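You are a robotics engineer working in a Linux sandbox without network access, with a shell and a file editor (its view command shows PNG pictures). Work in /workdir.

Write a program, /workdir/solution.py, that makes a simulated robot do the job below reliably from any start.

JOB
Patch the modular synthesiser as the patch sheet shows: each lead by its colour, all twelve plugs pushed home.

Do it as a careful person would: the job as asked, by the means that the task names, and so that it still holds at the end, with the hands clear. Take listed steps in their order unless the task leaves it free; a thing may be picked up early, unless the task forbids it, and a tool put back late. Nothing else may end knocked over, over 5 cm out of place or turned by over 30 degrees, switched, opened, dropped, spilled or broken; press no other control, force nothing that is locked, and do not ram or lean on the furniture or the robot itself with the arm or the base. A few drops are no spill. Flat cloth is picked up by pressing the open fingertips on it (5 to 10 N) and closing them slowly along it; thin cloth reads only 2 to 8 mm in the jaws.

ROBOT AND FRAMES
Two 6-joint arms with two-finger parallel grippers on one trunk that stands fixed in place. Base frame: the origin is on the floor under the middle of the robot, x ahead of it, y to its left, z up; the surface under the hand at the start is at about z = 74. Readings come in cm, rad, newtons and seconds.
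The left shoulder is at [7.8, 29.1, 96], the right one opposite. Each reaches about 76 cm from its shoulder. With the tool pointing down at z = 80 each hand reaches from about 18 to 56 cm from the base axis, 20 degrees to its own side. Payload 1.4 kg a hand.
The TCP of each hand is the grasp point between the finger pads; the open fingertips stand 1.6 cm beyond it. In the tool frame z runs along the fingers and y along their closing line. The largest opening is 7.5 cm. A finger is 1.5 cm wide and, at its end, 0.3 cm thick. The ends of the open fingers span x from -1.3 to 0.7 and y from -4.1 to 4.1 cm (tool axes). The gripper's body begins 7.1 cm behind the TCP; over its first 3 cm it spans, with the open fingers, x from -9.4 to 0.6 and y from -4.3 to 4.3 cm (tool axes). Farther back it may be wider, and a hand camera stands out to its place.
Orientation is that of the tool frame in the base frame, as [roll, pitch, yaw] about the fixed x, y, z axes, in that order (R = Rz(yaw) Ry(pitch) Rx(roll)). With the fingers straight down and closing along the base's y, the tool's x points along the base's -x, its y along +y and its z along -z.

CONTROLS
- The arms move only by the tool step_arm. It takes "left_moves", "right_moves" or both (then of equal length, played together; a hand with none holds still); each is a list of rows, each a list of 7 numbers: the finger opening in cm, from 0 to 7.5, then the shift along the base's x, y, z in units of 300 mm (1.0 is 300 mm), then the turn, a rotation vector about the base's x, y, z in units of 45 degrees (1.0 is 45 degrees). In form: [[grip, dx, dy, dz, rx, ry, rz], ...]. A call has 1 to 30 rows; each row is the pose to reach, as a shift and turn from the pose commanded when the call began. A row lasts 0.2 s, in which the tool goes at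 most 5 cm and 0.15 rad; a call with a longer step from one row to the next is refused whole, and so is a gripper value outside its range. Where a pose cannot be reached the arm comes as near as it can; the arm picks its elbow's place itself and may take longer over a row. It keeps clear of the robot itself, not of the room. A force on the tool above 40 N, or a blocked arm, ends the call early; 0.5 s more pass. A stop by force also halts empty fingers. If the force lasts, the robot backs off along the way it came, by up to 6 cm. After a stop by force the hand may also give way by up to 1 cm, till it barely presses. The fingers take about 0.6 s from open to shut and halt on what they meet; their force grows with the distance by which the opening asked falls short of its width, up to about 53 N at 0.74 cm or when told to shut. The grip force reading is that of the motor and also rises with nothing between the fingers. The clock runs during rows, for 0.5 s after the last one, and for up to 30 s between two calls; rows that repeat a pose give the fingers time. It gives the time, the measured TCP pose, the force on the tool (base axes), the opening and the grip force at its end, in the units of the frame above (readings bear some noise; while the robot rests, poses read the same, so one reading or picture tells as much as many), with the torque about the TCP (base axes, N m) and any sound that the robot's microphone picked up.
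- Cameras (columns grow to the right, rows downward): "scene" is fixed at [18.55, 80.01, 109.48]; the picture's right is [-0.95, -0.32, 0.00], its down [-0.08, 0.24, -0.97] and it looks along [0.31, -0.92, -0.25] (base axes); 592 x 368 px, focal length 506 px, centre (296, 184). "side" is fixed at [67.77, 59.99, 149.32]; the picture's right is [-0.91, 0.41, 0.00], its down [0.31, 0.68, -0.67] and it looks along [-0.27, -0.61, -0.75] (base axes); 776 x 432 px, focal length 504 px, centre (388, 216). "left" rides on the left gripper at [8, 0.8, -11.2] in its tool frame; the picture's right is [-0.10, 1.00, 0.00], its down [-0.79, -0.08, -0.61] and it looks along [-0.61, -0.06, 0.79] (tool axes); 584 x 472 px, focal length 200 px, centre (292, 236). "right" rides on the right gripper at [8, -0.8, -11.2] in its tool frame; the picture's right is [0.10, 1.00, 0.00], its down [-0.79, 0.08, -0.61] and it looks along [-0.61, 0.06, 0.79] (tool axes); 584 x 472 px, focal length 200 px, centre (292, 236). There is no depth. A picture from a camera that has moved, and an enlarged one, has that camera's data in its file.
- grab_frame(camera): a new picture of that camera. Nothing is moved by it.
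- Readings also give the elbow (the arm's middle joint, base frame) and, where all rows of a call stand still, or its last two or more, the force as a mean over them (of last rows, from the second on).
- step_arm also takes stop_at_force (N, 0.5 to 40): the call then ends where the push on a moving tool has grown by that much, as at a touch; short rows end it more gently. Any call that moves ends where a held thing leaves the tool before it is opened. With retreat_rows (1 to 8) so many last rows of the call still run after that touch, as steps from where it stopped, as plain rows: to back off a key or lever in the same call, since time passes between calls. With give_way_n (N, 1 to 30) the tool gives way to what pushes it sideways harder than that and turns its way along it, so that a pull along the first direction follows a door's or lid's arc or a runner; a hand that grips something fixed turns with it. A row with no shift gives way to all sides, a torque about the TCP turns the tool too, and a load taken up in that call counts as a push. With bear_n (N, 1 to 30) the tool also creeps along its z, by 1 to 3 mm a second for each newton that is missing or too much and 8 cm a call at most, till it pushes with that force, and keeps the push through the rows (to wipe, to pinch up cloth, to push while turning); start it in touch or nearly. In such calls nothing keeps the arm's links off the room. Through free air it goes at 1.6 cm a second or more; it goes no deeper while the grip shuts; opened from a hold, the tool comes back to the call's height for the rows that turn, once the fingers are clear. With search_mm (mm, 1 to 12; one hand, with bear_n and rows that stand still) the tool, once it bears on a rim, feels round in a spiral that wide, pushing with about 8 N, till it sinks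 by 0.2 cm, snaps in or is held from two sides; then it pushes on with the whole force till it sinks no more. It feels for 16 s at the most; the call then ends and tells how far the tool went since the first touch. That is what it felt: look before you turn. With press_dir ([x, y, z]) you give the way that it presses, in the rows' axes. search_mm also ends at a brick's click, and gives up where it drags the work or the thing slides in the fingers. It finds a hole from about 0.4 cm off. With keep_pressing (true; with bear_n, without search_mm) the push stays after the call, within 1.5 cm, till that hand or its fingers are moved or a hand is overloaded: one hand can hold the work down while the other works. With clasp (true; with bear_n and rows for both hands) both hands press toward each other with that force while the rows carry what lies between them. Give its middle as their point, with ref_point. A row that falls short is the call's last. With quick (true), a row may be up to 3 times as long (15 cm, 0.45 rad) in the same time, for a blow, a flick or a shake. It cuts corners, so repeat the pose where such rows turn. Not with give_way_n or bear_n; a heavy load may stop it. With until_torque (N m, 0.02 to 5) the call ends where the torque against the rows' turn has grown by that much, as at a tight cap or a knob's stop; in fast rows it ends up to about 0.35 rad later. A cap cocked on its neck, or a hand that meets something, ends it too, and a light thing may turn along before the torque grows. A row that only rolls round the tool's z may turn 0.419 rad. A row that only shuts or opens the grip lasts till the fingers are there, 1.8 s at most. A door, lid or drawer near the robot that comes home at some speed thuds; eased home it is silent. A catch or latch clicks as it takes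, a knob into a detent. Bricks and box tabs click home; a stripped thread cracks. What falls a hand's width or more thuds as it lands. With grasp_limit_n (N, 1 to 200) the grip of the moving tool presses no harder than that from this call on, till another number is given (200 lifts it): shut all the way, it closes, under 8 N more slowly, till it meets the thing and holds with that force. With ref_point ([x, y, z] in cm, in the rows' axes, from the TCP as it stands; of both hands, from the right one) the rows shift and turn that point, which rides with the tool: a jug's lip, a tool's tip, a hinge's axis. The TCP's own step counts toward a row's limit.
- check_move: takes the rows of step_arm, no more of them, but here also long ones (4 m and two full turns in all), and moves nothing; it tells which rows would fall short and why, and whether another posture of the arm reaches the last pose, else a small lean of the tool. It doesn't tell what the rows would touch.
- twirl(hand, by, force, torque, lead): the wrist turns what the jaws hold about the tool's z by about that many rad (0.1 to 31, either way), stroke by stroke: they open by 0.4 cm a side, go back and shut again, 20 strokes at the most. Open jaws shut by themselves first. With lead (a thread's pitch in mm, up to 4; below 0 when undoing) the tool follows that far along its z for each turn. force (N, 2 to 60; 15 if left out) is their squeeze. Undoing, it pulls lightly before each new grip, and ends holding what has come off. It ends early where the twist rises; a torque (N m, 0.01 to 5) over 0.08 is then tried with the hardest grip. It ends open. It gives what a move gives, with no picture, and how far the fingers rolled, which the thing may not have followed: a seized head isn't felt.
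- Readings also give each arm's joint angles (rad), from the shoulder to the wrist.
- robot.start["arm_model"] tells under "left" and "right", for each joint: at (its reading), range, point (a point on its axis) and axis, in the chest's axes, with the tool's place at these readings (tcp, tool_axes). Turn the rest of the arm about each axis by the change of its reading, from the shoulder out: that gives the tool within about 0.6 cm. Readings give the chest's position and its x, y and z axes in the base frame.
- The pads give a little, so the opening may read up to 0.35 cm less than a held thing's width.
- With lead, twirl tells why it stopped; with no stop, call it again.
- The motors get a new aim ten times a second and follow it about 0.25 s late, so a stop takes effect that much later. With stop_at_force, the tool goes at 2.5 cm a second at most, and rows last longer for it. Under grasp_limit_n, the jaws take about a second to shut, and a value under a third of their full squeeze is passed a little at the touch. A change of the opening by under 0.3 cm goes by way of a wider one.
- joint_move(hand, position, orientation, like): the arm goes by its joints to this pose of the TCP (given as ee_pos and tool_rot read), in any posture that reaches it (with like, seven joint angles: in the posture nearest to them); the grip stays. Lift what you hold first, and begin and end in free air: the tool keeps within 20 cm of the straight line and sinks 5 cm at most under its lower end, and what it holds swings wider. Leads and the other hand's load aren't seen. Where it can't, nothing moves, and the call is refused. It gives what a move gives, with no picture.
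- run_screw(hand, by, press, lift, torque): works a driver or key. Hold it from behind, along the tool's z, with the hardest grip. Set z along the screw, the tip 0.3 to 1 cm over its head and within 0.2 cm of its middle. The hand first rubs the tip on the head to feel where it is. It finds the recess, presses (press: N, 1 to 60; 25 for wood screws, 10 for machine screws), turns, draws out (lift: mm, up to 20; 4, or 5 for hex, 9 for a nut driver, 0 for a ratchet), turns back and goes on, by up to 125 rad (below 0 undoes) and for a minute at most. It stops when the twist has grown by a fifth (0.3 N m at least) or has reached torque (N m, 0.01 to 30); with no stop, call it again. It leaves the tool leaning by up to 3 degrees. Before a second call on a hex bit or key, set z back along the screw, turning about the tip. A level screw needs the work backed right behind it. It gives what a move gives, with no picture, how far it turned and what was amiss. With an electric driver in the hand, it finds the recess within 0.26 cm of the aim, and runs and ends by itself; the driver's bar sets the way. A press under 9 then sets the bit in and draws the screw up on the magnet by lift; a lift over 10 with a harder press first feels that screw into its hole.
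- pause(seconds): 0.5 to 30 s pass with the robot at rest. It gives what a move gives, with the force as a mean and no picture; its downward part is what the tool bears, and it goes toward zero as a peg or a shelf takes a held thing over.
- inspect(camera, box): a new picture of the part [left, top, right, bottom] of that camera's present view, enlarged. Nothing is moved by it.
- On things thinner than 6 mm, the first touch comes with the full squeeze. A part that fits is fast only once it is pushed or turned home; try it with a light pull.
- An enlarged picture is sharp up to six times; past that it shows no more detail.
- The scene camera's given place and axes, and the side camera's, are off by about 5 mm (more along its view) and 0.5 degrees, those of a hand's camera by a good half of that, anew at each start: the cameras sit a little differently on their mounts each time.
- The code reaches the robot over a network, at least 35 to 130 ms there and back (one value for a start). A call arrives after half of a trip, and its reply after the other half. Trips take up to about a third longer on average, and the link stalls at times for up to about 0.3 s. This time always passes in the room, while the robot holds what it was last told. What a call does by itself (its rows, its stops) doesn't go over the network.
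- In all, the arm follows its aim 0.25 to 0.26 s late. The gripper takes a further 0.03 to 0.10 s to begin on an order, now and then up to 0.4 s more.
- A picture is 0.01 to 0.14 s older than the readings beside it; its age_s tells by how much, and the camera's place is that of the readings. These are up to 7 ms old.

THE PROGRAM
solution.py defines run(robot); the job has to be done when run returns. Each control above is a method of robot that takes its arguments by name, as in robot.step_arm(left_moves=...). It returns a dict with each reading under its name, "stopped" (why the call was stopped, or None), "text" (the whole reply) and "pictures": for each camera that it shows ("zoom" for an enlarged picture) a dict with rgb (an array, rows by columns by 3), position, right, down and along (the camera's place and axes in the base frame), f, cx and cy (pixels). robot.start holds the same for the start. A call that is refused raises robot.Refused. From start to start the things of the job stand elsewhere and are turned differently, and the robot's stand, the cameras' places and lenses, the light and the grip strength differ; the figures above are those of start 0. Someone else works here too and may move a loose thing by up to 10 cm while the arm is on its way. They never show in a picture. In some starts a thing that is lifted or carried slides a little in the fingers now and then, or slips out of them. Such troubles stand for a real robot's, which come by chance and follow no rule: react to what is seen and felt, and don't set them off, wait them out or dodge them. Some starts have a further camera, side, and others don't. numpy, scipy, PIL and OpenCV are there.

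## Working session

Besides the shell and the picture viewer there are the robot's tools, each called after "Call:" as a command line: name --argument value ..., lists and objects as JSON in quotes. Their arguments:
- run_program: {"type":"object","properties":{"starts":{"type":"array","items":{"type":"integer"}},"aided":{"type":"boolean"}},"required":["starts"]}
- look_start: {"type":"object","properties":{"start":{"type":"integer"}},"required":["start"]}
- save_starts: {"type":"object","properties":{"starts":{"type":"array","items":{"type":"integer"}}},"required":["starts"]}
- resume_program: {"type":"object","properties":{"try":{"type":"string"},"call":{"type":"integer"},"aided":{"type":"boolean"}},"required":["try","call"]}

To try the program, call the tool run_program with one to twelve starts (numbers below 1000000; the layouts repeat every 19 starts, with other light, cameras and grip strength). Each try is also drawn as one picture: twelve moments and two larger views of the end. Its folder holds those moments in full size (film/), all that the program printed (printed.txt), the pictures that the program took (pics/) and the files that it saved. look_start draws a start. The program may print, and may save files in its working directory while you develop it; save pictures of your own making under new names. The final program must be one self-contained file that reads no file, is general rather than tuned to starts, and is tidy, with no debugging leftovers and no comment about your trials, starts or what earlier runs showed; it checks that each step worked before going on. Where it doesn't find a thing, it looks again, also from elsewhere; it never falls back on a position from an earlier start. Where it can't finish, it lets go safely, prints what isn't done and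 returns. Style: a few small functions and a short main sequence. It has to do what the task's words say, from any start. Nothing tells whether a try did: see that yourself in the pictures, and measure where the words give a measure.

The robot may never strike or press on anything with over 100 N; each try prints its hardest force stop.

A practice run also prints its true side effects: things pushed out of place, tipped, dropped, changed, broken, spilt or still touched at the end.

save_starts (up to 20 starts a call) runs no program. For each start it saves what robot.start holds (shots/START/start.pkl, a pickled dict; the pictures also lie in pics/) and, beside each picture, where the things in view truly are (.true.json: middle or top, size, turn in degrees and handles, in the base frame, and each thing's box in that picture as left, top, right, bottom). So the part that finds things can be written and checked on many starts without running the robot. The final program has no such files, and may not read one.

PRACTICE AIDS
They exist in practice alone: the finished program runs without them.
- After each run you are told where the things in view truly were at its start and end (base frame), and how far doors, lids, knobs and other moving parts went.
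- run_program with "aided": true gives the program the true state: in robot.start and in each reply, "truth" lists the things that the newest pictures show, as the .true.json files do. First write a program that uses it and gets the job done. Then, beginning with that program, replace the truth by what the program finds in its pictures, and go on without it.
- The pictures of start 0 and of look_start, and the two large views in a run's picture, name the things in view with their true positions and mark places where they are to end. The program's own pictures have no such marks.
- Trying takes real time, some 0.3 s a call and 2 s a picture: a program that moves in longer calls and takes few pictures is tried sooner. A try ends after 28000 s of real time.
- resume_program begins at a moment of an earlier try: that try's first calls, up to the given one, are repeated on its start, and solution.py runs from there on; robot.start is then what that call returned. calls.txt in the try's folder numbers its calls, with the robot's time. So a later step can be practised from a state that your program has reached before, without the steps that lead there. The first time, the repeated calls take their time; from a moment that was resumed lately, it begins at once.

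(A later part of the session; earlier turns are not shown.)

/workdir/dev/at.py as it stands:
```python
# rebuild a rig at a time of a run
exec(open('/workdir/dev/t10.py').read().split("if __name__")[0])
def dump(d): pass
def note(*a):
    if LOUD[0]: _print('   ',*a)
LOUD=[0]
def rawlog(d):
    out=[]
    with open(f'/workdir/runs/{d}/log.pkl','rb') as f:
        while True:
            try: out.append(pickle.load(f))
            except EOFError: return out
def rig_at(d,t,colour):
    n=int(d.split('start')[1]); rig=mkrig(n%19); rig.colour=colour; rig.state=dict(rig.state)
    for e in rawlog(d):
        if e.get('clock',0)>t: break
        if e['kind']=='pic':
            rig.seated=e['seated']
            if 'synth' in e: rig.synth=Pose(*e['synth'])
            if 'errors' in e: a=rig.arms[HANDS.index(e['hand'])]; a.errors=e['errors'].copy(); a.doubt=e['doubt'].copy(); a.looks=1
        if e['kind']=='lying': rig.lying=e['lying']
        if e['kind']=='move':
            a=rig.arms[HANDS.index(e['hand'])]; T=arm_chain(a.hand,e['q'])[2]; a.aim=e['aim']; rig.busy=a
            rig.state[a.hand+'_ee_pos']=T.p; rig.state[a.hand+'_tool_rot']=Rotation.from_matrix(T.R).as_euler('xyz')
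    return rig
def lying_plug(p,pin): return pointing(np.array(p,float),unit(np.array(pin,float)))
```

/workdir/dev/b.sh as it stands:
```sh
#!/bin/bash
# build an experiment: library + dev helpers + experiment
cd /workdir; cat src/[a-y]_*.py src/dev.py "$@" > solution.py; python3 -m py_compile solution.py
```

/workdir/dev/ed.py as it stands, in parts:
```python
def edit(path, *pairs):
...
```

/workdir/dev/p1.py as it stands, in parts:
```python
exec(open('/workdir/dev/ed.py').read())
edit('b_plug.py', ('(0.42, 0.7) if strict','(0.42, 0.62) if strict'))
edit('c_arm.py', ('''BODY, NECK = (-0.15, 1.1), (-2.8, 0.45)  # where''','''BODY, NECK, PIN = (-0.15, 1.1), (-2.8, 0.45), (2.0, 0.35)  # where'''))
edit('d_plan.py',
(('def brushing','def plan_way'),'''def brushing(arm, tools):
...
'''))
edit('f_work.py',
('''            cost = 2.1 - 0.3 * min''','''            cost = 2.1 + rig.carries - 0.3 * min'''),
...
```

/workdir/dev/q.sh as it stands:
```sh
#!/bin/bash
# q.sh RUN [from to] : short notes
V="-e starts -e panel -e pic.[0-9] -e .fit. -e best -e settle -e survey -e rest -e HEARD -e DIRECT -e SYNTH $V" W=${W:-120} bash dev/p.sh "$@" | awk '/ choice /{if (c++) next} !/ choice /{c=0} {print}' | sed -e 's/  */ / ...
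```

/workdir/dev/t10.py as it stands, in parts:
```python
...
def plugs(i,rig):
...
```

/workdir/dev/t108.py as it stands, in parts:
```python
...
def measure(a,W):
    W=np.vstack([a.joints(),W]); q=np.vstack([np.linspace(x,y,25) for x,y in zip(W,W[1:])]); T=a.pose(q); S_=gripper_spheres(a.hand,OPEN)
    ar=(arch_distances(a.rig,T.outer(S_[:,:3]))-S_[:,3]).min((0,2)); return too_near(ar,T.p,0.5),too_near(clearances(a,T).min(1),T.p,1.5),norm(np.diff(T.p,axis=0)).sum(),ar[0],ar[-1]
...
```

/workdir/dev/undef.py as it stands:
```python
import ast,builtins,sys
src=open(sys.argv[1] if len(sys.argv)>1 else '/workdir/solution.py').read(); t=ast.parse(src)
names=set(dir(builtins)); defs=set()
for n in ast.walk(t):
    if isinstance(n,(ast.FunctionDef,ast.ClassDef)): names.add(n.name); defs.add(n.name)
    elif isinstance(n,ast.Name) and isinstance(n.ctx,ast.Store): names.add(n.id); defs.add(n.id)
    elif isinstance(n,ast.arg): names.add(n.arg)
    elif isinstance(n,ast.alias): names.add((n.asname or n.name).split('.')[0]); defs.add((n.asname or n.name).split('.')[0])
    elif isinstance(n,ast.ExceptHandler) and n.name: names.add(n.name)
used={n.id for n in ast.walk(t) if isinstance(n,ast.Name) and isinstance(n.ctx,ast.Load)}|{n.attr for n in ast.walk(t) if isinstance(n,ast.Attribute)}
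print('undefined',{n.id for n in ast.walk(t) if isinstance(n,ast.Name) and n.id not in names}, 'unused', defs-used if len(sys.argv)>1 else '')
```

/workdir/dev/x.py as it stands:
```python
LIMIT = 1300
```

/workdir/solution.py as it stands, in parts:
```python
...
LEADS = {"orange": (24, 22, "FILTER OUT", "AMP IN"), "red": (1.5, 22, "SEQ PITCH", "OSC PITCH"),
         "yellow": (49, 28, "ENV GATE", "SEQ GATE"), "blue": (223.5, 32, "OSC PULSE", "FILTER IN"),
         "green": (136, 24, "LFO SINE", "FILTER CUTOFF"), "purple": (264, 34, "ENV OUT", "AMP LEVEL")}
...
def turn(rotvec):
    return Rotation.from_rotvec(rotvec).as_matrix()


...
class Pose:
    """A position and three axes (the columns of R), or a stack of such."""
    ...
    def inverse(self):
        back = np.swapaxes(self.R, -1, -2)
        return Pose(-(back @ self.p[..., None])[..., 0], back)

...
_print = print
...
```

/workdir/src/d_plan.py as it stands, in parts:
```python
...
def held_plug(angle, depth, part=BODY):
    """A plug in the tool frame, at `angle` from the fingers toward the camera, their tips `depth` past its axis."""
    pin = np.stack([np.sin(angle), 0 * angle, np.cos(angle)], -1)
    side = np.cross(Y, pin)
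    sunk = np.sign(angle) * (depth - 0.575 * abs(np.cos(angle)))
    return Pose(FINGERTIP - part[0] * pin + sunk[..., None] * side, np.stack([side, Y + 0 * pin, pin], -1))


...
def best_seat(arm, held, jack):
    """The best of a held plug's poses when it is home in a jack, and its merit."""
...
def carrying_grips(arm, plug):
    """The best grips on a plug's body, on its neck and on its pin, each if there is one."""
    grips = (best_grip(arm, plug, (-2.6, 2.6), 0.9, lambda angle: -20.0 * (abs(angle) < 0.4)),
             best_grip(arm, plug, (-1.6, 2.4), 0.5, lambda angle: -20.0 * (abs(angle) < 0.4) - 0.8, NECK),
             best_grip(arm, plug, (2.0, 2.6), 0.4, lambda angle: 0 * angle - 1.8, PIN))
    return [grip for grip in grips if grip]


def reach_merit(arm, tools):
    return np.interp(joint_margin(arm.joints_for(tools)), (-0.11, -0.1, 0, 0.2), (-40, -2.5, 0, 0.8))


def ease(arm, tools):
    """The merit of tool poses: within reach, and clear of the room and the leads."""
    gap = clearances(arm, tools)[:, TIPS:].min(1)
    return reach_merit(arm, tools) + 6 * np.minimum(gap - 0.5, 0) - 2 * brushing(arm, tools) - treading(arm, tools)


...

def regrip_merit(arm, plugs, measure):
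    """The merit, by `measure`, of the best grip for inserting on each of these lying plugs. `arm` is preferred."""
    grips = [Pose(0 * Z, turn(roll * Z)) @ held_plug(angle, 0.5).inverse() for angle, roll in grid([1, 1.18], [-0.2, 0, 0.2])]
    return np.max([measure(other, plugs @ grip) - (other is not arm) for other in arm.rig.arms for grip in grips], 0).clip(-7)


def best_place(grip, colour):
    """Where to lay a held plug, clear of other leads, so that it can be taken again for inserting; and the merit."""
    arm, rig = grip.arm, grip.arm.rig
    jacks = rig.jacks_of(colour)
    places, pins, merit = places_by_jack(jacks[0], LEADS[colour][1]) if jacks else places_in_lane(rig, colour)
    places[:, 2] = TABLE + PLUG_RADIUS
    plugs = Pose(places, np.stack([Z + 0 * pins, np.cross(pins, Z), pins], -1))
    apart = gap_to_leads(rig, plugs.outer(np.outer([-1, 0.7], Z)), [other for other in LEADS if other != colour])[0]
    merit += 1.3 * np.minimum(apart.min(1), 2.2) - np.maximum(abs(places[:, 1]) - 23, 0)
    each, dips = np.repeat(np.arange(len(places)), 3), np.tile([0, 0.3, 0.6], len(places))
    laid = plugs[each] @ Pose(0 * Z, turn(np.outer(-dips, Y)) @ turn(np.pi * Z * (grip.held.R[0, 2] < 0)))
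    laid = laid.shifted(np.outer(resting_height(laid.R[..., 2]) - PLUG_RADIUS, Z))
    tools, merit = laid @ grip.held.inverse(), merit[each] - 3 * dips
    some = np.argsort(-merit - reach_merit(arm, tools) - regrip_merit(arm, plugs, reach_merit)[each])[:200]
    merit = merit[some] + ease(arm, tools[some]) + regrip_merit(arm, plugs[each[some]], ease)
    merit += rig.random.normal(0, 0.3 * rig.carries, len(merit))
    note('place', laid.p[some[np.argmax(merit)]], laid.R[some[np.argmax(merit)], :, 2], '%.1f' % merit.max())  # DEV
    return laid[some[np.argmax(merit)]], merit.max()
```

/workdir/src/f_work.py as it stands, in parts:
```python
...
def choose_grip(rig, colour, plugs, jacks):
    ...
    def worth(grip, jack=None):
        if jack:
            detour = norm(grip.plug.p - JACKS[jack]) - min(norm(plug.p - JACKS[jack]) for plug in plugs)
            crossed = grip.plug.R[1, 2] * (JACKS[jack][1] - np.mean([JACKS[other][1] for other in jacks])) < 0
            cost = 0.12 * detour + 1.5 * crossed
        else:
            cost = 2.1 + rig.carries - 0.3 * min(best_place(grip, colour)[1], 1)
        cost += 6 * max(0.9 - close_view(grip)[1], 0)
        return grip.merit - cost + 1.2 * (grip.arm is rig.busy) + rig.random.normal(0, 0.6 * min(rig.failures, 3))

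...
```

```bash
cd /workdir; cat > /tmp/e.py <<'EOF'
exec(open('/workdir/dev/ed.py').read())
edit('d_plan.py',
 (("def regrip_merit(", "def best_place"), '''def regrips(rig, colour):
    """Arms, and their tools' poses in a lying plug's frame, with which that plug could be put into a free jack."""
    free = [jack for jack in LEADS[colour][2:] if jack not in rig.seated]
    holds = [(arm, held_plug(angle, 0.5)) for arm in rig.arms for angle in np.radians([57, 63, 68])]
    return [(arm, Pose(0 * Z, turn(roll * Z)) @ held.inverse()) for arm, held in holds
            if any(best_seat(arm, held, jack)[1] > -15 for jack in free) for roll in (-0.2, 0, 0.2)]


'''),
 ("""    tools, merit = laid @ grip.held.inverse(), merit[each] - 3 * dips
    some = np.argsort(-merit - reach_merit(arm, tools) - regrip_merit(arm, plugs, reach_merit)[each])[:200]
    merit = merit[some] + ease(arm, tools[some]) + regrip_merit(arm, plugs[each[some]], ease)
""", """    tools, merit, grips = laid @ grip.held.inverse(), merit[each] - 3 * dips, regrips(rig, colour)

    def again(measure, plugs):
        merits = [measure(other, plugs @ tool) - (other is not arm) for other, tool in grips]
        return np.max(merits + [np.full(len(plugs.p), -7)], 0)

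    some = np.argsort(-merit - reach_merit(arm, tools) - again(reach_merit, plugs)[each])[:200]
    merit = merit[some] + ease(arm, tools[some]) + again(ease, plugs[each[some]])
"""))
edit('f_work.py', ("cost = 2.1 + rig.carries - 0.3 * min(best_place(grip, colour)[1], 1)", "cost = 2.1 + rig.carries - 0.3 * (1 + rig.carries) * min(best_place(grip, colour)[1], 1)"))
EOF
python3 /tmp/e.py && bash dev/b.sh dev/x.py && python3 dev/undef.py solution.py; cat > dev/t110.py <<'EOF'
exec(open('/workdir/dev/at.py').read())
import time
for run,t,P in [('024_start225',240.2,lying_plug([-13.43,-11.98,-4.33],[-.63,.78,0])),('024_start225',305.5,lying_plug([-14.46,-8.23,-4.34],[-.78,.62,0])),('023_start206',222,lying_plug([-14.14,-21.95,-4.3],[-.3,-.9,0]))]:
  rig=rig_at(run,t,'orange'); LOUD[0]=1; _print(run,rig.seated)
  for b in rig.arms:
    for g in carrying_grips(b,P): t=time.time(); _print(g.text); best_place(g,'orange'); 
  _print(time.time()-t)
EOF
python3 dev/t110.py; V="-e short -e way -e guess -e lag -e place -e lying -e closeview" bash dev/q.sh 023_start206 100 420
```

```text
undefined set() unused {'_', '__getitem__', 'run', '__matmul__', '__init__'}
024_start225 {'FILTER OUT': 'orange'}
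l phi141 tilt3 skew2 e0.60 aside-0.05 gap0.80 fault0.00 m3.9 tr0.27
    place [-10.93   0.77  -4.4 ] [0. 1. 0.] -3.5
NECK l phi134 tilt0 skew-19 e0.60 aside-0.38 gap1.63 fault0.00 m1.8 tr0.43
    place [-10.93   0.77  -4.4 ] [0. 1. 0.] -3.4
PIN l phi114 tilt-10 skew0 e0.55 aside0.15 gap1.85 fault0.00 m2.1 tr0.18
    place [-10.93   0.77  -4.4 ] [0. 1. 0.] -3.2
r phi136 tilt6 skew12 e0.56 aside-0.10 gap1.35 fault0.00 m3.6 tr0.20
    place [-17.   -12.25  -4.4 ] [-0.76 -0.64  0.  ] -3.0
NECK r phi137 tilt12 skew-5 e0.55 aside-0.40 gap1.30 fault0.00 m1.3 tr0.60
    place [-16.94 -13.73  -4.4 ] [-0.71 -0.71  0.  ] -3.1
PIN r phi140 tilt-4 skew0 e0.61 aside0.05 gap0.94 fault0.00 m1.9 tr0.37
    place [-16.94 -13.73  -4.4 ] [-0.71 -0.71  0.  ] -2.7
0.18198060989379883
024_start225 {'FILTER OUT': 'orange'}
l phi135 tilt0 skew35 e0.64 aside-0.00 gap1.52 fault0.00 m3.9 tr0.00
    place [-10.93   0.77  -4.4 ] [0. 1. 0.] -3.3
NECK l phi126 tilt-11 skew0 e0.57 aside0.15 gap1.56 fault0.00 m3.0 tr0.19
    place [-10.93   0.77  -4.4 ] [0. 1. 0.] -3.4
PIN l phi133 tilt-2 skew-22 e0.59 aside0.09 gap1.58 fault0.00 m1.2 tr0.38
    place [-10.93   0.77  -4.4 ] [0. 1. 0.] -2.9
r phi138 tilt0 skew35 e0.60 aside-0.01 gap1.52 fault0.00 m3.8 tr0.00
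    place [-17.   -12.25  -4.4 ] [-0.76 -0.64  0.  ] -3.1
NECK r phi137 tilt-8 skew8 e0.56 aside0.12 gap1.41 fault0.00 m2.8 tr0.22
    place [-16.94 -13.73  -4.4 ] [-0.71 -0.71  0.  ] -3.1
PIN r phi142 tilt-12 skew0 e0.55 aside0.17 gap0.77 fault0.00 m-0.0 tr0.95
    place [-16.94 -13.73  -4.4 ] [-0.71 -0.71  0.  ] -2.7
0.18478965759277344
023_start206 {'FILTER OUT': 'orange'}
l phi-45 tilt0 skew0 e0.67 aside0.01 gap1.24 fault0.00 m4.8 tr0.00
    place [-17.   -12.25  -4.13] [-0.73 -0.62 -0.3 ] -1.3
NECK l phi-54 tilt0 skew-10 e0.69 aside-0.01 gap1.79 fault0.00 m3.7 tr0.00
    place [-17.   -12.25  -4.13] [-0.73 -0.62 -0.3 ] -1.2
r phi-45 tilt2 skew-47 e0.63 aside0.05 gap1.44 fault0.00 m3.4 tr0.00
    place [-17.   -12.25  -4.13] [-0.73 -0.62 -0.3 ] -43.1
NECK r phi125 tilt-14 skew-22 e0.47 aside0.23 gap1.40 fault0.00 m2.3 tr0.00
    place [-16.94 -13.73  -4.13] [-0.67 -0.68 -0.3 ] -2.3
PIN r phi135 tilt-12 skew-22 e0.52 aside0.17 gap1.01 fault0.00 m1.6 tr0.00
    place [-17.   -12.25  -4.4 ] [-0.76 -0.64  0.  ] -1.3
0.19138741493225098
 110.5 ===== fetch green 0
 114.5 found green [-9.23 11.56 -4.4] [-0.35 0.9 -0.28] | err [-0.27 0.13 0.] tilt 74/90
 114.5 found green [-10.16 -16.64 -4.4] [0.07 -1. -0.] | err [-0.62 -0.49 0.] tilt 90/90
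 114.5 ===== plug_in orange 0
 117.9 found orange [-12.66 10.9 -4.4] [-0.33 0.94 -0.]
 117.9 found orange [-12.44 -15.18 -4.4] [0.1 -1. -0.]
 117.9 choice 4.0 l phi68 tilt15 skew0 e0.38 aside-0.13 gap0.70 fault0.00 m4.4 tr0.00 FILTER OUT [-12.66 10.9 -4.4 
 124.8 close orange [-12.65 10.93 -4.4] [-0.33 0.94 -0.]
 130.3 width 1.06 [0.17 0.17 0.02]
 136.2 in hand orange [0.34 -11.94 6.26] [0.03 -0. -1.]
 138.1 from side orange [-0.07 -12.24 3.36] [-0.05 0.01 -1.]
 138.1 held phi 68 [-0.03 0.02 -0.22]
 138.1 lean 0 gap 1.48 (1.48)
 147.0 CYCLE 0 [0.19 0.12 0.63] [-0.07 0.04 0.28]
 149.1 STOP  5 (left hand): blocked
 149.1 pushed [0.06 0.01 0.01] [0.4, -0.1, 0.3] 1
 153.8 SEATED FILTER OUT orange [0. -12.25 1.] [-0. 0. -1.]
 153.8 ===== plug_in orange 1
 157.4 found orange [-11.58 -21.87 -4.36] [-0.94 0.34 -0.]
 157.4 choice -0.4 r phi131 tilt0 skew0 e0.63 aside0.01 gap1.66 fault0.00 m4.7 tr0.00 None [-11.58 -21.87 -4.36]
 178.1 close orange [-11.29 -21.86 -4.16] [-0.92 0.22 -0.31]
 178.1 choice -0.6 r phi120 tilt0 skew0 e0.73 aside0.01 gap1.32 fault0.00 m4.9 tr0.00 None [-11.29 -21.86 -4.16]
 183.4 UNLOCATED
 188.4 close orange [-11.51 -21.8 -4.19] [-0.93 0.23 -0.3]
 193.6 width 1.05 [0.33 -0.09 0.37]
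 198.6 ===== plug_in orange 1
 204.0 found orange [-14.14 -21.95 -3.96] [-0.88 -0.04 -0.47]
 204.0 choice 3.7 l phi68 tilt-27 skew0 e0.70 aside0.32 gap1.12 fault0.00 m4.3 tr0.00 AMP IN [-14.14 -21.95 -3.96]
 221.4 close orange [-14.07 -22.02 -3.97] [-0.94 0.02 -0.35]
 231.8 width 0.0 [0.62 -1.67 0.33]
 235.5 PRINT orange: the jaws didn't close on the plug alone
 242.4 ===== plug_in orange 1
 247.8 found orange [-14.15 -24.14 -4.4] [-0.98 0.2 0.]
 247.8 choice 0.0 r phi129 tilt0 skew0 e0.59 aside0.02 gap1.58 fault0.00 m4.7 tr0.00 None [-14.15 -24.14 -4.4]
 262.4 close orange [-13.53 -23.65 -4.07] [-0.93 -0.22 -0.29]
 262.4 choice -1.8 l phi115 tilt-6 skew-25 e0.62 aside0.08 gap1.41 fault0.00 m3.9 tr0.00 None [-13.53 -23.65 -4.07]
 280.3 UNLOCATED
 286.2 close orange [-14.08 -24. -3.93] [-0.91 -0.22 -0.34]
 291.4 width 1.05 [-0.01 0.09 -0.26]
 297.9 ===== plug_in orange 1
 301.8 found orange [-15.21 -23.18 -4.4] [-1. 0.1 -0.]
 301.8 choice 2.3 PIN l phi139 tilt1 skew-15 e0.59 aside0.01 gap1.19 fault0.00 m2.5 tr0.00 None [-15.21 -23.18 -4.4]
 310.0 UNLOCATED
 316.7 close orange [-15.54 -23.05 -4.07] [-0.94 -0.2 -0.3]
 316.7 choice -1.3 NECK l phi119 tilt-9 skew-15 e0.70 aside0.12 gap1.76 fault0.00 m3.5 tr0.00 None [-15.54 -23.05 -4.
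 321.8 UNLOCATED
 327.0 close orange [-15.27 -23.02 -4.2] [-0.94 -0.19 -0.29]
 335.0 width 0.94 [0.08 -0.09 0.54]
 347.4 ===== plug_in orange 1
 350.2 found orange [-15.79 -11.88 -3.72] [-0.79 0.39 -0.47]
 350.2 choice 7.2 l phi65 tilt-6 skew0 e0.61 aside0.07 gap2.75 fault0.00 m6.0 tr0.00 AMP IN [-15.79 -11.88 -3.72]
 354.6 close orange [-15.91 -11.85 -3.82] [-0.8 0.38 -0.47]
 359.9 width 1.09 [-0.15 0.14 -0.09]
 367.0 in hand orange [0.66 -16.12 6.15] [-0.01 -0.02 -1.]
 368.8 from side orange [0.08 -15.86 3.52] [-0.07 0. -1.]
 368.8 held phi 71 [0.07 -0. -0.]
 368.8 lean 0 gap 1.05 (1.05)
 377.7 CYCLE 0 [0.29 -0.29 1.37] [0.03 -0.38 1.14]
 388.4 CYCLE 1 [0.34 0.12 0.95] [0.03 0.02 0.36]
 390.7 STOP  6 (left hand): blocked
 390.7 pushed [0.09 -0.04 -0.01] [1.5, 0.2, 0.6] 1
 395.4 SEATED AMP IN orange [0. -15.75 1.] [-0. 0. -1.]
 395.4 ===== plug_in red 0
 400.1 found red [-20.88 -8.83 -4.4] [-0.02 -1. -0.04] | err [-0.62 -0.34 0.] tilt 87/90
 400.1 found red [-20.61 17.63 -4.4] [0.01 1. 0.] | err [-0.59 -0.26 0.] tilt 90/90
 400.1 choice 7.4 l phi60 tilt0 skew0 e0.60 aside-0.01 gap0.83 fault0.00 m6.2 tr0.00 SEQ PITCH [-20.61 17.63 -4.4]
 407.3 close red [-20.62 17.71 -4.4] [0.01 1. -0.01] | err [-0.6 -0.18 0.] tilt 90/90
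 412.9 width 1.06 [0.39 0.02 -0.13]
```

```bash
cd /workdir; (python3 dev/mock.py 16 2>&1 | grep -v COLLISION | tail -8) & (python3 dev/mock.py 0 2>&1 | grep -v COLLISION | tail -8); wait
```

```text
#### layout 16
512 All twelve plugs are home.
cpu 31 clock 512
#### layout 0
591 All twelve plugs are home.
cpu 41 clock 591
```

```bash
cd /workdir; bash dev/b.sh dev/x.py; rm -rf old/src_025; cp -r src old/src_025
```

```text
(no output)
```

Call:
run_program --starts '[228,229,230,232,234,235,236,237,239,241,244,245]' --aided true

```text
start 228: the program ran to its end; ended at 1264 s after 891 calls; force stops 1, the hardest at 40 N; side effects: none; picture: runs/025_start228/film.png
truly, at the start (base frame, cm): red patch lead middle [33.1, 4.4, 74.3]; red plug middle [33.0, 17.6, 74.6], turned 1.0 degrees; red plug middle [33.1, -8.8, 74.6], turned 180.0 degrees; yellow patch lead middle [36.3, -0.7, 74.3]; yellow plug middle [37.4, 15.4, 74.6], turned 176.0 degrees; yellow plug middle [35.4, -16.9, 74.6], turned -3.0 degrees; blue patch lead middle [39.9, 3.8, 74.3]; blue plug middle [39.6, 22.0, 74.6], turned -179.0 degrees; blue plug middle [40.4, -14.4, 74.6], turned 2.0 degrees; green patch lead middle [70.3, 8.0, 74.3]; green plug middle [70.2, 22.2, 74.6], turned 0.0 degrees; green plug middle [70.2, -6.2, 74.6], turned 180.0 degrees; purple patch lead middle [44.5, 6.1, 74.3]; purple plug middle [44.9, 25.3, 74.6], turned 177.0 degrees; purple plug middle [44.1, -13.0, 74.6], turned 0.0 degrees; orange patch lead middle [65.2, 2.6, 74.3]
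truly, at the end (base frame, cm): red patch lead middle [53.4, 22.9, 87.1]; red plug middle [53.8, 23.8, 80.0], turned 167.0 degrees; red plug middle [53.8, 20.2, 80.1], turned 102.0 degrees; yellow patch lead middle [53.0, 18.6, 88.4]; yellow plug middle [50.4, 25.5, 80.0], turned 1.0 degrees; yellow plug middle [53.9, 13.2, 80.0], turned 132.0 degrees; blue patch lead middle [54.4, 8.7, 89.0]; blue plug middle [53.8, 16.8, 80.1], turned 54.0 degrees; blue plug middle [54.1, -0.8, 80.0], turned -171.0 degrees; green patch lead middle [50.4, 1.2, 87.9]; green plug middle [50.6, 4.5, 80.0], turned -86.0 degrees; green plug middle [50.7, -2.6, 80.0], turned -106.0 degrees; purple patch lead middle [51.4, 1.9, 88.9]; purple plug middle [50.5, 11.5, 80.0], turned 59.0 degrees; purple plug middle [50.7, -9.5, 80.0], turned -162.0 degrees; orange patch lead middle [54.3, -5.4, 87.5]
51 Trouble: the right arm was held up on its way
101 Trouble: the jaws didn't close on the plug alone
138 Trouble: the jaws didn't close on the plug alone
412 Trouble: the red plug isn't where it was seen
444 Trouble: the jaws didn't close on the plug alone
496 Trouble: the left arm was held up on its way
525 Trouble: no loose red plug is in view
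554 Trouble: no loose red plug is in view
581 Trouble: no loose red plug is in view
614 Trouble: no loose red plug is in view
644 Trouble: no loose red plug is in view
674 Trouble: no loose red plug is in view
1264 All twelve plugs are home.

start 229: the program ran to its end; ended at 1062 s after 724 calls; force stops 2, the hardest at 40 N; side effects: none; picture: runs/025_start229/film.png
truly, at the start (base frame, cm): red patch lead middle [32.8, -8.7, 74.3]; red plug middle [32.3, 4.4, 74.6], turned 2.0 degrees; red plug middle [33.2, -21.9, 74.6], turned -178.0 degrees; yellow patch lead middle [36.4, -3.0, 74.3]; yellow plug middle [35.8, 13.2, 74.6], turned -178.0 degrees; yellow plug middle [37.2, -19.2, 74.6], turned 3.0 degrees; blue patch lead middle [40.3, -4.1, 74.3]; blue plug middle [40.4, 14.1, 74.6], turned 180.0 degrees; blue plug middle [40.4, -22.3, 74.6], turned 0.0 degrees; green patch lead middle [70.9, 2.2, 74.3]; green plug middle [70.3, 16.4, 74.6], turned 2.0 degrees; green plug middle [71.2, -12.0, 74.6], turned -179.0 degrees; purple patch lead middle [43.3, -4.7, 74.3]; purple plug middle [43.3, 14.5, 74.6], turned 179.0 degrees; purple plug middle [43.3, -23.9, 74.6], turned 1.0 degrees; orange patch lead middle [68.3, -7.5, 74.3]
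truly, at the end (base frame, cm): red patch lead middle [53.5, 9.1, 86.9]; red plug middle [52.5, 12.7, 80.0], turned 3.0 degrees; red plug middle [52.9, 9.1, 80.0], turned 136.0 degrees; yellow patch lead middle [52.0, 7.4, 88.4]; yellow plug middle [48.9, 14.0, 80.0], turned 12.0 degrees; yellow plug middle [53.7, 2.2, 80.0], turned 139.0 degrees; blue patch lead middle [53.7, -2.5, 88.9]; blue plug middle [53.3, 5.7, 80.0], turned 79.0 degrees; blue plug middle [55.3, -11.7, 80.0], turned 174.0 degrees; green patch lead middle [54.0, -12.5, 85.8]; green plug middle [52.1, -13.8, 80.0], turned -84.0 degrees; green plug middle [51.3, -6.9, 80.1], turned -111.0 degrees; purple patch lead middle [52.7, -9.5, 88.8]; purple plug middle [50.5, 0.1, 80.0], turned 68.0 degrees; purple plug middle [52.9, -20.8, 80.0], turned -178.0 degrees; orange patch lead middle [56.2, -13.9, 84.7]
149 Trouble: the orange plug isn't seen to sit well in the jaws
228 Trouble: the right arm was held up on its way
363 Trouble: the orange plug isn't seen to sit well in the jaws
585 Trouble: the jaws didn't close on the plug alone
646 Trouble: the jaws didn't close on the plug alone
1062 All twelve plugs are home.

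start 230: the program ran to its end; ended at 773 s after 544 calls; force stops 1, the hardest at 49 N; side effects: none; picture: runs/025_start230/film.png
truly, at the start (base frame, cm): red patch lead middle [33.9, 19.8, 74.3]; red plug middle [24.5, 29.1, 74.6], turned 46.0 degrees; red plug middle [43.2, 10.5, 74.6], turned -135.0 degrees; yellow patch lead middle [32.3, 27.0, 74.3]; yellow plug middle [21.1, 38.7, 74.6], turned -136.0 degrees; yellow plug middle [43.6, 15.4, 74.6], turned 44.0 degrees; blue patch lead middle [34.9, 29.1, 74.3]; blue plug middle [22.1, 42.1, 74.6], turned -135.0 degrees; blue plug middle [47.9, 16.3, 74.6], turned 45.0 degrees; green patch lead middle [54.6, 51.8, 74.3]; green plug middle [44.6, 61.8, 74.6], turned 45.0 degrees; green plug middle [64.6, 41.7, 74.6], turned -135.0 degrees; purple patch lead middle [37.5, 30.8, 74.3]; purple plug middle [23.9, 44.4, 74.6], turned -136.0 degrees; purple plug middle [51.1, 17.3, 74.6], turned 46.0 degrees; orange patch lead middle [54.0, 48.2, 74.3]
truly, at the end (base frame, cm): red patch lead middle [39.6, 48.1, 87.0]; red plug middle [36.7, 49.9, 80.0], turned 65.0 degrees; red plug middle [39.0, 47.2, 80.0], turned -173.0 degrees; yellow patch lead middle [39.2, 45.8, 88.4]; yellow plug middle [33.0, 49.0, 80.0], turned 75.0 degrees; yellow plug middle [43.6, 42.0, 80.0], turned -144.0 degrees; blue patch lead middle [48.0, 38.2, 88.9]; blue plug middle [52.8, 31.4, 80.1], turned 3.0 degrees; blue plug middle [41.3, 44.7, 80.1], turned -137.0 degrees; green patch lead middle [50.3, 29.7, 87.6]; green plug middle [46.8, 33.2, 80.0], turned -38.0 degrees; green plug middle [51.4, 27.9, 80.0], turned -113.0 degrees; purple patch lead middle [50.0, 31.0, 89.0]; purple plug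 middle [42.2, 38.4, 80.2], turned 61.0 degrees; purple plug middle [56.0, 22.6, 80.0], turned 154.0 degrees; orange patch lead middle [54.8, 28.7, 86.8]
773 All twelve plugs are home.

start 232: the program ran to its end; ended at 1027 s after 720 calls; force stops 1, the hardest at 40 N; side effects: none; picture: runs/025_start232/film.png
truly, at the start (base frame, cm): red patch lead middle [28.0, -1.0, 74.3]; red plug middle [28.3, 12.2, 74.6], turned -1.0 degrees; red plug middle [27.5, -14.2, 74.6], turned 178.0 degrees; yellow patch lead middle [31.7, 7.8, 74.3]; yellow plug middle [31.2, 24.0, 74.6], turned -179.0 degrees; yellow plug middle [32.2, -8.4, 74.6], turned 2.0 degrees; blue patch lead middle [33.9, -0.2, 74.3]; blue plug middle [35.1, 17.9, 74.6], turned 176.0 degrees; blue plug middle [32.8, -18.4, 74.6], turned -3.0 degrees; green patch lead middle [66.5, -6.4, 74.3]; green plug middle [65.7, 7.8, 74.6], turned 3.0 degrees; green plug middle [67.2, -20.5, 74.6], turned -177.0 degrees; purple patch lead middle [37.2, -1.8, 74.3]; purple plug middle [38.5, 17.3, 74.6], turned 175.0 degrees; purple plug middle [36.0, -21.0, 74.6], turned -3.0 degrees; orange patch lead middle [62.3, 0.9, 74.3]
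truly, at the end (base frame, cm): red patch lead middle [50.5, 13.8, 87.0]; red plug middle [50.0, 17.1, 80.0], turned 3.0 degrees; red plug middle [50.2, 13.6, 80.1], turned 146.0 degrees; yellow patch lead middle [49.9, 12.0, 88.3]; yellow plug middle [46.6, 18.7, 80.0], turned 4.0 degrees; yellow plug middle [50.5, 6.6, 80.0], turned 150.0 degrees; blue patch lead middle [52.7, 2.5, 87.6]; blue plug middle [50.4, 10.1, 80.0], turned 72.0 degrees; blue plug middle [51.2, -7.4, 80.0], turned 175.0 degrees; green patch lead middle [50.9, -5.0, 84.4]; green plug middle [47.5, -2.3, 80.0], turned -106.0 degrees; green plug middle [47.9, -9.3, 80.1], turned -88.0 degrees; purple patch lead middle [49.9, -7.3, 86.2]; purple plug middle [47.2, 4.7, 80.0], turned 42.0 degrees; purple plug middle [48.2, -16.3, 80.0], turned -170.0 degrees; orange patch lead middle [52.6, -11.3, 87.0]
192 Trouble: the orange plug isn't seen to sit well in the jaws
567 Trouble: the jaws didn't close on the plug alone
708 Trouble: the jaws didn't close on the plug alone
749 Trouble: the green plug isn't seen to sit well in the jaws
902 Trouble: the purple plug isn't where it was seen
1026 All twelve plugs are home.

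start 234: the program ran to its end; ended at 720 s after 513 calls; force stops 0; side effects: none; picture: runs/025_start234/film.png
truly, at the start (base frame, cm): red patch lead middle [33.9, -13.9, 74.3]; red plug middle [33.7, -0.7, 74.6], turned 1.0 degrees; red plug middle [33.9, -27.1, 74.6], turned 180.0 degrees; yellow patch lead middle [37.3, -7.0, 74.3]; yellow plug middle [37.4, 9.2, 74.6], turned 180.0 degrees; yellow plug middle [37.4, -23.2, 74.6], turned 0.0 degrees; blue patch lead middle [40.3, -9.1, 74.3]; blue plug middle [40.4, 9.1, 74.6], turned 180.0 degrees; blue plug middle [40.4, -27.3, 74.6], turned 0.0 degrees; green patch lead middle [72.3, -17.6, 74.3]; green plug middle [71.4, -3.4, 74.6], turned 4.0 degrees; green plug middle [72.9, -31.8, 74.6], turned -177.0 degrees; purple patch lead middle [43.3, -9.7, 74.3]; purple plug middle [43.3, 9.5, 74.6], turned 179.0 degrees; purple plug middle [43.3, -28.9, 74.6], turned 1.0 degrees; orange patch lead middle [67.9, -11.2, 74.3]
truly, at the end (base frame, cm): red patch lead middle [55.7, 4.8, 87.3]; red plug middle [54.8, 6.1, 80.0], turned 40.0 degrees; red plug middle [54.5, 2.6, 80.0], turned 171.0 degrees; yellow patch lead middle [53.9, 1.1, 88.4]; yellow plug middle [51.6, 8.1, 80.0], turned -7.0 degrees; yellow plug middle [53.9, -4.4, 80.0], turned 120.0 degrees; blue patch lead middle [53.8, -10.5, 89.0]; blue plug middle [54.2, -0.9, 80.0], turned -5.0 degrees; blue plug middle [52.7, -18.3, 80.1], turned 87.0 degrees; green patch lead middle [50.4, -14.8, 87.5]; green plug middle [49.2, -19.8, 80.0], turned 61.0 degrees; green plug middle [49.8, -12.8, 80.1], turned 151.0 degrees; purple patch lead middle [50.5, -15.5, 88.9]; purple plug middle [50.4, -5.8, 80.1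], turned 61.0 degrees; purple plug middle [48.6, -26.8, 80.1], turned 179.0 degrees; orange patch lead middle [53.8, -22.4, 86.8]
720 All twelve plugs are home.

start 235: the program ran to its end; ended at 875 s after 627 calls; force stops 2, the hardest at 40 N; side effects: none; picture: runs/025_start235/film.png
truly, at the start (base frame, cm): red patch lead middle [30.1, 25.6, 74.3]; red plug middle [20.8, 35.0, 74.6], turned 45.0 degrees; red plug middle [39.3, 16.2, 74.6], turned -136.0 degrees; yellow patch lead middle [31.3, 28.5, 74.3]; yellow plug middle [19.9, 40.0, 74.6], turned -135.0 degrees; yellow plug middle [42.8, 17.1, 74.6], turned 45.0 degrees; blue patch lead middle [34.9, 29.1, 74.3]; blue plug middle [22.1, 42.1, 74.6], turned -135.0 degrees; blue plug middle [47.9, 16.3, 74.6], turned 45.0 degrees; green patch lead middle [61.8, 45.6, 74.3]; green plug middle [52.0, 55.8, 74.6], turned 44.0 degrees; green plug middle [71.6, 35.3, 74.6], turned -137.0 degrees; purple patch lead middle [38.9, 31.3, 74.3]; purple plug middle [25.6, 45.2, 74.6], turned -137.0 degrees; purple plug middle [52.3, 17.5, 74.6], turned 45.0 degrees; orange patch lead middle [50.1, 53.4, 74.3]
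truly, at the end (base frame, cm): red patch lead middle [35.4, 52.1, 87.1]; red plug middle [32.6, 53.6, 80.0], turned 84.0 degrees; red plug middle [35.0, 51.0, 80.1], turned -146.0 degrees; yellow patch lead middle [35.8, 49.9, 88.2]; yellow plug middle [28.9, 52.6, 80.0], turned 1.0 degrees; yellow plug middle [39.7, 45.8, 80.0], turned -72.0 degrees; blue patch lead middle [44.1, 41.9, 88.9]; blue plug middle [37.3, 48.4, 80.0], turned 61.0 degrees; blue plug middle [49.0, 35.4, 80.0], turned 117.0 degrees; green patch lead middle [44.6, 36.6, 86.8]; green plug middle [43.0, 37.0, 80.0], turned -179.0 degrees; green plug middle [47.7, 31.8, 80.0], turned 128.0 degrees; purple patch lead middle [46.1, 34.3, 88.9]; purple plug middle [38.3, 42.2, 80.0], turned 175.0 degrees; purple plug middle [52.4, 26.6, 80.0], turned 33.0 degrees; orange patch lead middle [54.2, 30.5, 87.0]
240 Trouble: the left arm was held up on its way
277 Trouble: the jaws didn't close on the plug alone
299 Trouble: the left arm was held up on its way
323 Trouble: the left arm was held up on its way
353 Trouble: the left arm was held up on its way
678 Trouble: the jaws didn't close on the plug alone
875 All twelve plugs are home.

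start 236: the program ran to its end; ended at 813 s after 555 calls; force stops 0; side effects: none; picture: runs/025_start236/film.png
truly, at the start (base frame, cm): red patch lead middle [34.4, -4.2, 74.3]; red plug middle [34.5, 9.0, 74.6], turned 0.0 degrees; red plug middle [34.2, -17.4, 74.6], turned 179.0 degrees; yellow patch lead middle [37.3, -7.0, 74.3]; yellow plug middle [37.4, 9.2, 74.6], turned 180.0 degrees; yellow plug middle [37.4, -23.2, 74.6], turned 0.0 degrees; blue patch lead middle [40.3, -9.1, 74.3]; blue plug middle [40.4, 9.1, 74.6], turned 180.0 degrees; blue plug middle [40.4, -27.3, 74.6], turned 0.0 degrees; green patch lead middle [71.8, -5.8, 74.3]; green plug middle [72.5, 8.3, 74.6], turned -3.0 degrees; green plug middle [70.9, -20.0, 74.6], turned 176.0 degrees; purple patch lead middle [43.3, -9.7, 74.3]; purple plug middle [43.3, 9.5, 74.6], turned 179.0 degrees; purple plug middle [43.3, -28.9, 74.6], turned 1.0 degrees; orange patch lead middle [69.0, -13.4, 74.3]
truly, at the end (base frame, cm): red patch lead middle [54.3, 4.8, 87.1]; red plug middle [53.3, 5.6, 80.0], turned 82.0 degrees; red plug middle [53.1, 2.1, 80.0], turned 166.0 degrees; yellow patch lead middle [52.7, 0.6, 88.3]; yellow plug middle [50.0, 7.5, 80.0], turned -8.0 degrees; yellow plug middle [52.8, -4.9, 80.0], turned 131.0 degrees; blue patch lead middle [53.1, -10.8, 89.0]; blue plug middle [53.0, -1.4, 80.0], turned 4.0 degrees; blue plug middle [52.2, -18.9, 80.1], turned 125.0 degrees; green patch lead middle [49.5, -16.7, 87.7]; green plug middle [49.1, -13.5, 80.0], turned 105.0 degrees; green plug middle [48.7, -20.5, 80.0], turned 62.0 degrees; purple patch lead middle [49.9, -16.1, 88.9]; purple plug middle [49.4, -6.5, 80.1], turned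 54.0 degrees; purple plug middle [48.4, -27.5, 80.1], turned -175.0 degrees; orange patch lead middle [51.9, -23.1, 87.3]
57 Trouble: the right arm was held up on its way
352 Trouble: the right arm was held up on its way
813 All twelve plugs are home.

start 237: the program ran to its end; ended at 750 s after 518 calls; force stops 0; side effects: none; picture: runs/025_start237/film.png
truly, at the start (base frame, cm): red patch lead middle [33.5, -11.8, 74.3]; red plug middle [34.0, 1.4, 74.6], turned -2.0 degrees; red plug middle [32.8, -25.0, 74.6], turned 177.0 degrees; yellow patch lead middle [36.5, -0.2, 74.3]; yellow plug middle [36.3, 16.0, 74.6], turned -179.0 degrees; yellow plug middle [36.9, -16.4, 74.6], turned 2.0 degrees; blue patch lead middle [40.3, -4.1, 74.3]; blue plug middle [40.4, 14.1, 74.6], turned 180.0 degrees; blue plug middle [40.4, -22.3, 74.6], turned 0.0 degrees; green patch lead middle [69.7, -12.5, 74.3]; green plug middle [69.6, 1.7, 74.6], turned 1.0 degrees; green plug middle [69.7, -26.7, 74.6], turned 180.0 degrees; purple patch lead middle [44.3, -3.1, 74.3]; purple plug middle [45.1, 16.1, 74.6], turned 176.0 degrees; purple plug middle [43.6, -22.2, 74.6], turned -1.0 degrees; orange patch lead middle [67.3, -1.3, 74.3]
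truly, at the end (base frame, cm): red patch lead middle [54.4, 9.9, 87.0]; red plug middle [53.5, 13.1, 80.0], turned 10.0 degrees; red plug middle [53.7, 9.6, 80.0], turned 127.0 degrees; yellow patch lead middle [53.4, 8.0, 88.3]; yellow plug middle [50.0, 14.7, 80.0], turned 1.0 degrees; yellow plug middle [54.2, 2.6, 80.0], turned 138.0 degrees; blue patch lead middle [55.3, -1.9, 88.9]; blue plug middle [54.0, 6.1, 80.0], turned 75.0 degrees; blue plug middle [55.1, -11.3, 80.0], turned 172.0 degrees; green patch lead middle [52.2, -10.1, 87.9]; green plug middle [51.3, -6.3, 80.1], turned -80.0 degrees; green plug middle [51.8, -13.3, 80.1], turned -91.0 degrees; purple patch lead middle [51.8, -9.1, 89.0]; purple plug middle [50.9, 0.7, 80.0], turned 64.0 degrees; purple plug middle [52.2, -20.3, 80.1], turned -169.0 degrees; orange patch lead middle [55.5, -16.0, 87.4]
750 All twelve plugs are home.

start 239: the program ran to its end; ended at 717 s after 503 calls; force stops 0; side effects: none; picture: runs/025_start239/film.png
truly, at the start (base frame, cm): red patch lead middle [32.5, -15.3, 74.3]; red plug middle [32.4, -2.1, 74.6], turned 0.0 degrees; red plug middle [32.4, -28.5, 74.6], turned 180.0 degrees; yellow patch lead middle [34.8, -10.8, 74.3]; yellow plug middle [34.0, 5.4, 74.6], turned -177.0 degrees; yellow plug middle [34.4, -26.9, 74.6], turned -7.0 degrees; blue patch lead middle [37.8, -17.2, 74.3]; blue plug middle [39.5, 0.9, 74.6], turned 174.0 degrees; blue plug middle [36.2, -35.4, 74.6], turned -8.0 degrees; green patch lead middle [70.3, -12.0, 74.3]; green plug middle [70.2, 2.2, 74.6], turned 0.0 degrees; green plug middle [70.2, -26.2, 74.6], turned 180.0 degrees; purple patch lead middle [41.9, -11.4, 74.3]; purple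 plug middle [42.2, 7.8, 74.6], turned 178.0 degrees; purple plug middle [41.7, -30.6, 74.6], turned 0.0 degrees; orange patch lead middle [67.3, -14.1, 74.3]
truly, at the end (base frame, cm): red patch lead middle [56.4, -2.1, 87.3]; red plug middle [56.0, -1.2, 80.0], turned 35.0 degrees; red plug middle [55.6, -4.7, 80.0], turned 180.0 degrees; yellow patch lead middle [54.9, -4.8, 88.4]; yellow plug middle [52.8, 0.9, 80.0], turned 48.0 degrees; yellow plug middle [54.8, -11.6, 80.0], turned 173.0 degrees; blue patch lead middle [55.0, -16.3, 88.9]; blue plug middle [55.2, -8.2, 80.0], turned 63.0 degrees; blue plug middle [53.3, -25.6, 80.0], turned 155.0 degrees; green patch lead middle [50.6, -23.9, 88.0]; green plug middle [50.5, -19.9, 80.1], turned -81.0 degrees; green plug middle [49.7, -26.9, 80.1], turned -121.0 degrees; purple patch lead middle [51.0, -22.6, 88.9]; purple plug middle [51.2, -13.0, 80.0], turned 55.0 degrees; purple plug middle [48.9, -33.9, 80.0], turned 177.0 degrees; orange patch lead middle [53.5, -29.4, 87.2]
717 All twelve plugs are home.

start 241: the program ran to its end; ended at 798 s after 559 calls; force stops 0; side effects: none; picture: runs/025_start241/film.png
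truly, at the start (base frame, cm): red patch lead middle [29.9, 24.9, 74.3]; red plug middle [20.9, 34.6, 74.6], turned 43.0 degrees; red plug middle [38.8, 15.1, 74.6], turned -138.0 degrees; yellow patch lead middle [34.9, 24.9, 74.3]; yellow plug middle [23.6, 36.5, 74.6], turned -136.0 degrees; yellow plug middle [46.3, 13.4, 74.6], turned 45.0 degrees; blue patch lead middle [38.5, 25.6, 74.3]; blue plug middle [25.7, 38.5, 74.6], turned -135.0 degrees; blue plug middle [51.4, 12.8, 74.6], turned 45.0 degrees; green patch lead middle [58.2, 48.3, 74.3]; green plug middle [48.1, 58.3, 74.6], turned 45.0 degrees; green plug middle [68.2, 38.2, 74.6], turned -135.0 degrees; purple patch lead middle [41.0, 27.3, 74.3]; purple plug middle [27.5, 40.9, 74.6], turned -136.0 degrees; purple plug middle [54.6, 13.7, 74.6], turned 46.0 degrees; orange patch lead middle [60.5, 40.8, 74.3]
truly, at the end (base frame, cm): red patch lead middle [41.1, 41.1, 86.9]; red plug middle [38.1, 42.9, 80.0], turned 58.0 degrees; red plug middle [40.8, 40.6, 80.0], turned -173.0 degrees; yellow patch lead middle [41.6, 39.6, 88.3]; yellow plug middle [34.5, 41.5, 80.0], turned 54.0 degrees; yellow plug middle [46.0, 36.0, 80.0], turned -154.0 degrees; blue patch lead middle [52.5, 34.1, 86.7]; blue plug middle [43.4, 38.3, 80.0], turned 56.0 degrees; blue plug middle [56.5, 26.7, 80.0], turned 161.0 degrees; green patch lead middle [55.5, 24.8, 86.7]; green plug middle [50.3, 27.7, 80.0], turned 13.0 degrees; green plug middle [55.6, 23.0, 80.0], turned -142.0 degrees; purple patch lead middle [53.1, 28.6, 86.3]; purple plug middle [60.8, 18.4, 80.0], turned 28.0 degrees; purple plug middle [45.1, 32.2, 80.0], turned 99.0 degrees; orange patch lead middle [62.0, 22.6, 87.0]
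199 Trouble: the orange plug isn't where it was seen
798 All twelve plugs are home.

start 244: the program ran to its end; ended at 1002 s after 684 calls; force stops 0; side effects: none; picture: runs/025_start244/film.png
truly, at the start (base frame, cm): red patch lead middle [36.7, 17.4, 74.3]; red plug middle [27.4, 26.8, 74.6], turned 45.0 degrees; red plug middle [45.8, 7.9, 74.6], turned -136.0 degrees; yellow patch lead middle [37.2, 22.2, 74.3]; yellow plug middle [25.7, 33.5, 74.6], turned -135.0 degrees; yellow plug middle [48.9, 11.0, 74.6], turned 46.0 degrees; blue patch lead middle [42.9, 19.7, 74.3]; blue plug middle [30.4, 33.0, 74.6], turned -137.0 degrees; blue plug middle [55.4, 6.5, 74.6], turned 44.0 degrees; green patch lead middle [57.1, 49.8, 74.3]; green plug middle [47.1, 59.9, 74.6], turned 45.0 degrees; green plug middle [67.0, 39.6, 74.6], turned -136.0 degrees; purple patch lead middle [41.8, 25.6, 74.3]; purple plug middle [28.4, 39.4, 74.6], turned -137.0 degrees; purple plug middle [55.2, 11.8, 74.6], turned 45.0 degrees; orange patch lead middle [62.5, 39.0, 74.3]
truly, at the end (base frame, cm): red patch lead middle [46.2, 37.9, 86.9]; red plug middle [43.3, 40.1, 80.0], turned 56.0 degrees; red plug middle [45.8, 37.6, 80.0], turned 172.0 degrees; yellow patch lead middle [46.5, 36.0, 88.3]; yellow plug middle [39.7, 38.9, 80.0], turned 52.0 degrees; yellow plug middle [50.8, 32.7, 80.0], turned 171.0 degrees; blue patch lead middle [55.2, 28.6, 89.0]; blue plug middle [48.3, 35.1, 80.0], turned 46.0 degrees; blue plug middle [60.7, 22.8, 80.0], turned 170.0 degrees; green patch lead middle [60.0, 21.1, 84.3]; green plug middle [54.5, 24.1, 80.0], turned 4.0 degrees; green plug middle [59.5, 19.1, 80.0], turned 48.0 degrees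; purple patch lead middle [55.8, 20.4, 88.7]; purple plug middle [49.6, 29.0, 80.0], turned 55.0 degrees; purple plug middle [64.4, 14.2, 80.0], turned -173.0 degrees; orange patch lead middle [66.1, 18.2, 86.9]
244 Trouble: AMP IN isn't in view
356 Trouble: the jaws didn't close on the plug alone
689 Trouble: the jaws didn't close on the plug alone
790 Trouble: the green plug didn't enter FILTER CUTOFF
1002 All twelve plugs are home.

start 245: the program ran to its end; ended at 1305 s after 856 calls; force stops 0; side effects: none; picture: runs/025_start245/film.png
truly, at the start (base frame, cm): red patch lead middle [33.0, -17.5, 74.3]; red plug middle [32.7, -4.3, 74.6], turned 2.0 degrees; red plug middle [33.2, -30.7, 74.6], turned -179.0 degrees; yellow patch lead middle [36.3, -13.5, 74.3]; yellow plug middle [36.5, 2.7, 74.6], turned 179.0 degrees; yellow plug middle [36.3, -29.7, 74.6], turned 0.0 degrees; blue patch lead middle [39.8, -19.7, 74.3]; blue plug middle [39.6, -1.5, 74.6], turned -180.0 degrees; blue plug middle [40.1, -37.9, 74.6], turned 1.0 degrees; green patch lead middle [70.3, -12.0, 74.3]; green plug middle [70.2, 2.2, 74.6], turned 0.0 degrees; green plug middle [70.2, -26.2, 74.6], turned 180.0 degrees; purple patch lead middle [42.9, -15.1, 74.3]; purple plug middle [42.7, 4.1, 74.6], turned 179.0 degrees; purple plug middle [43.1, -34.3, 74.6], turned 2.0 degrees; orange patch lead middle [67.1, -18.5, 74.3]
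truly, at the end (base frame, cm): red patch lead middle [50.1, -0.3, 86.1]; red plug middle [52.6, 1.9, 80.0], turned 45.0 degrees; red plug middle [52.5, -1.6, 80.0], turned 93.0 degrees; yellow patch lead middle [52.4, 0.8, 85.1]; yellow plug middle [49.2, 3.8, 80.0], turned -138.0 degrees; yellow plug middle [52.4, -8.5, 80.0], turned 158.0 degrees; blue patch lead middle [51.4, -12.5, 84.0]; blue plug middle [52.4, -5.1, 80.0], turned 19.0 degrees; blue plug middle [52.0, -22.5, 80.1], turned 138.0 degrees; green patch lead middle [49.3, -22.6, 87.2]; green plug middle [48.7, -17.2, 80.0], turned 86.0 degrees; green plug middle [48.6, -24.2, 80.1], turned 102.0 degrees; purple patch lead middle [43.3, -15.1, 74.3]; purple plug middle [43.3, 4.1, 74.6], turned 175.0 degrees; purple plug middle [43.9, -34.3, 74.6], turned 9.0 degrees; orange patch lead middle [53.5, -26.6, 86.7]
432 Trouble: the yellow plug isn't seen to sit well in the jaws
481 Trouble: the jaws didn't close on the plug alone
519 Trouble: the jaws didn't close on the plug alone
549 Trouble: the jaws didn't close on the plug alone
576 Trouble: the jaws didn't close on the plug alone
603 Trouble: the jaws didn't close on the plug alone
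727 Trouble: the yellow plug isn't where it was seen
776 Trouble: the yellow plug isn't where it was seen
937 Trouble: the jaws didn't close on the plug alone
966 Trouble: the jaws didn't close on the plug alone
985 Trouble: the blue plug isn't where it was seen
1047 Trouble: the jaws didn't close on the plug alone
1198 Trouble: the jaws didn't close on the plug alone
1231 Trouble: the green plug isn't seen to sit well in the jaws
```

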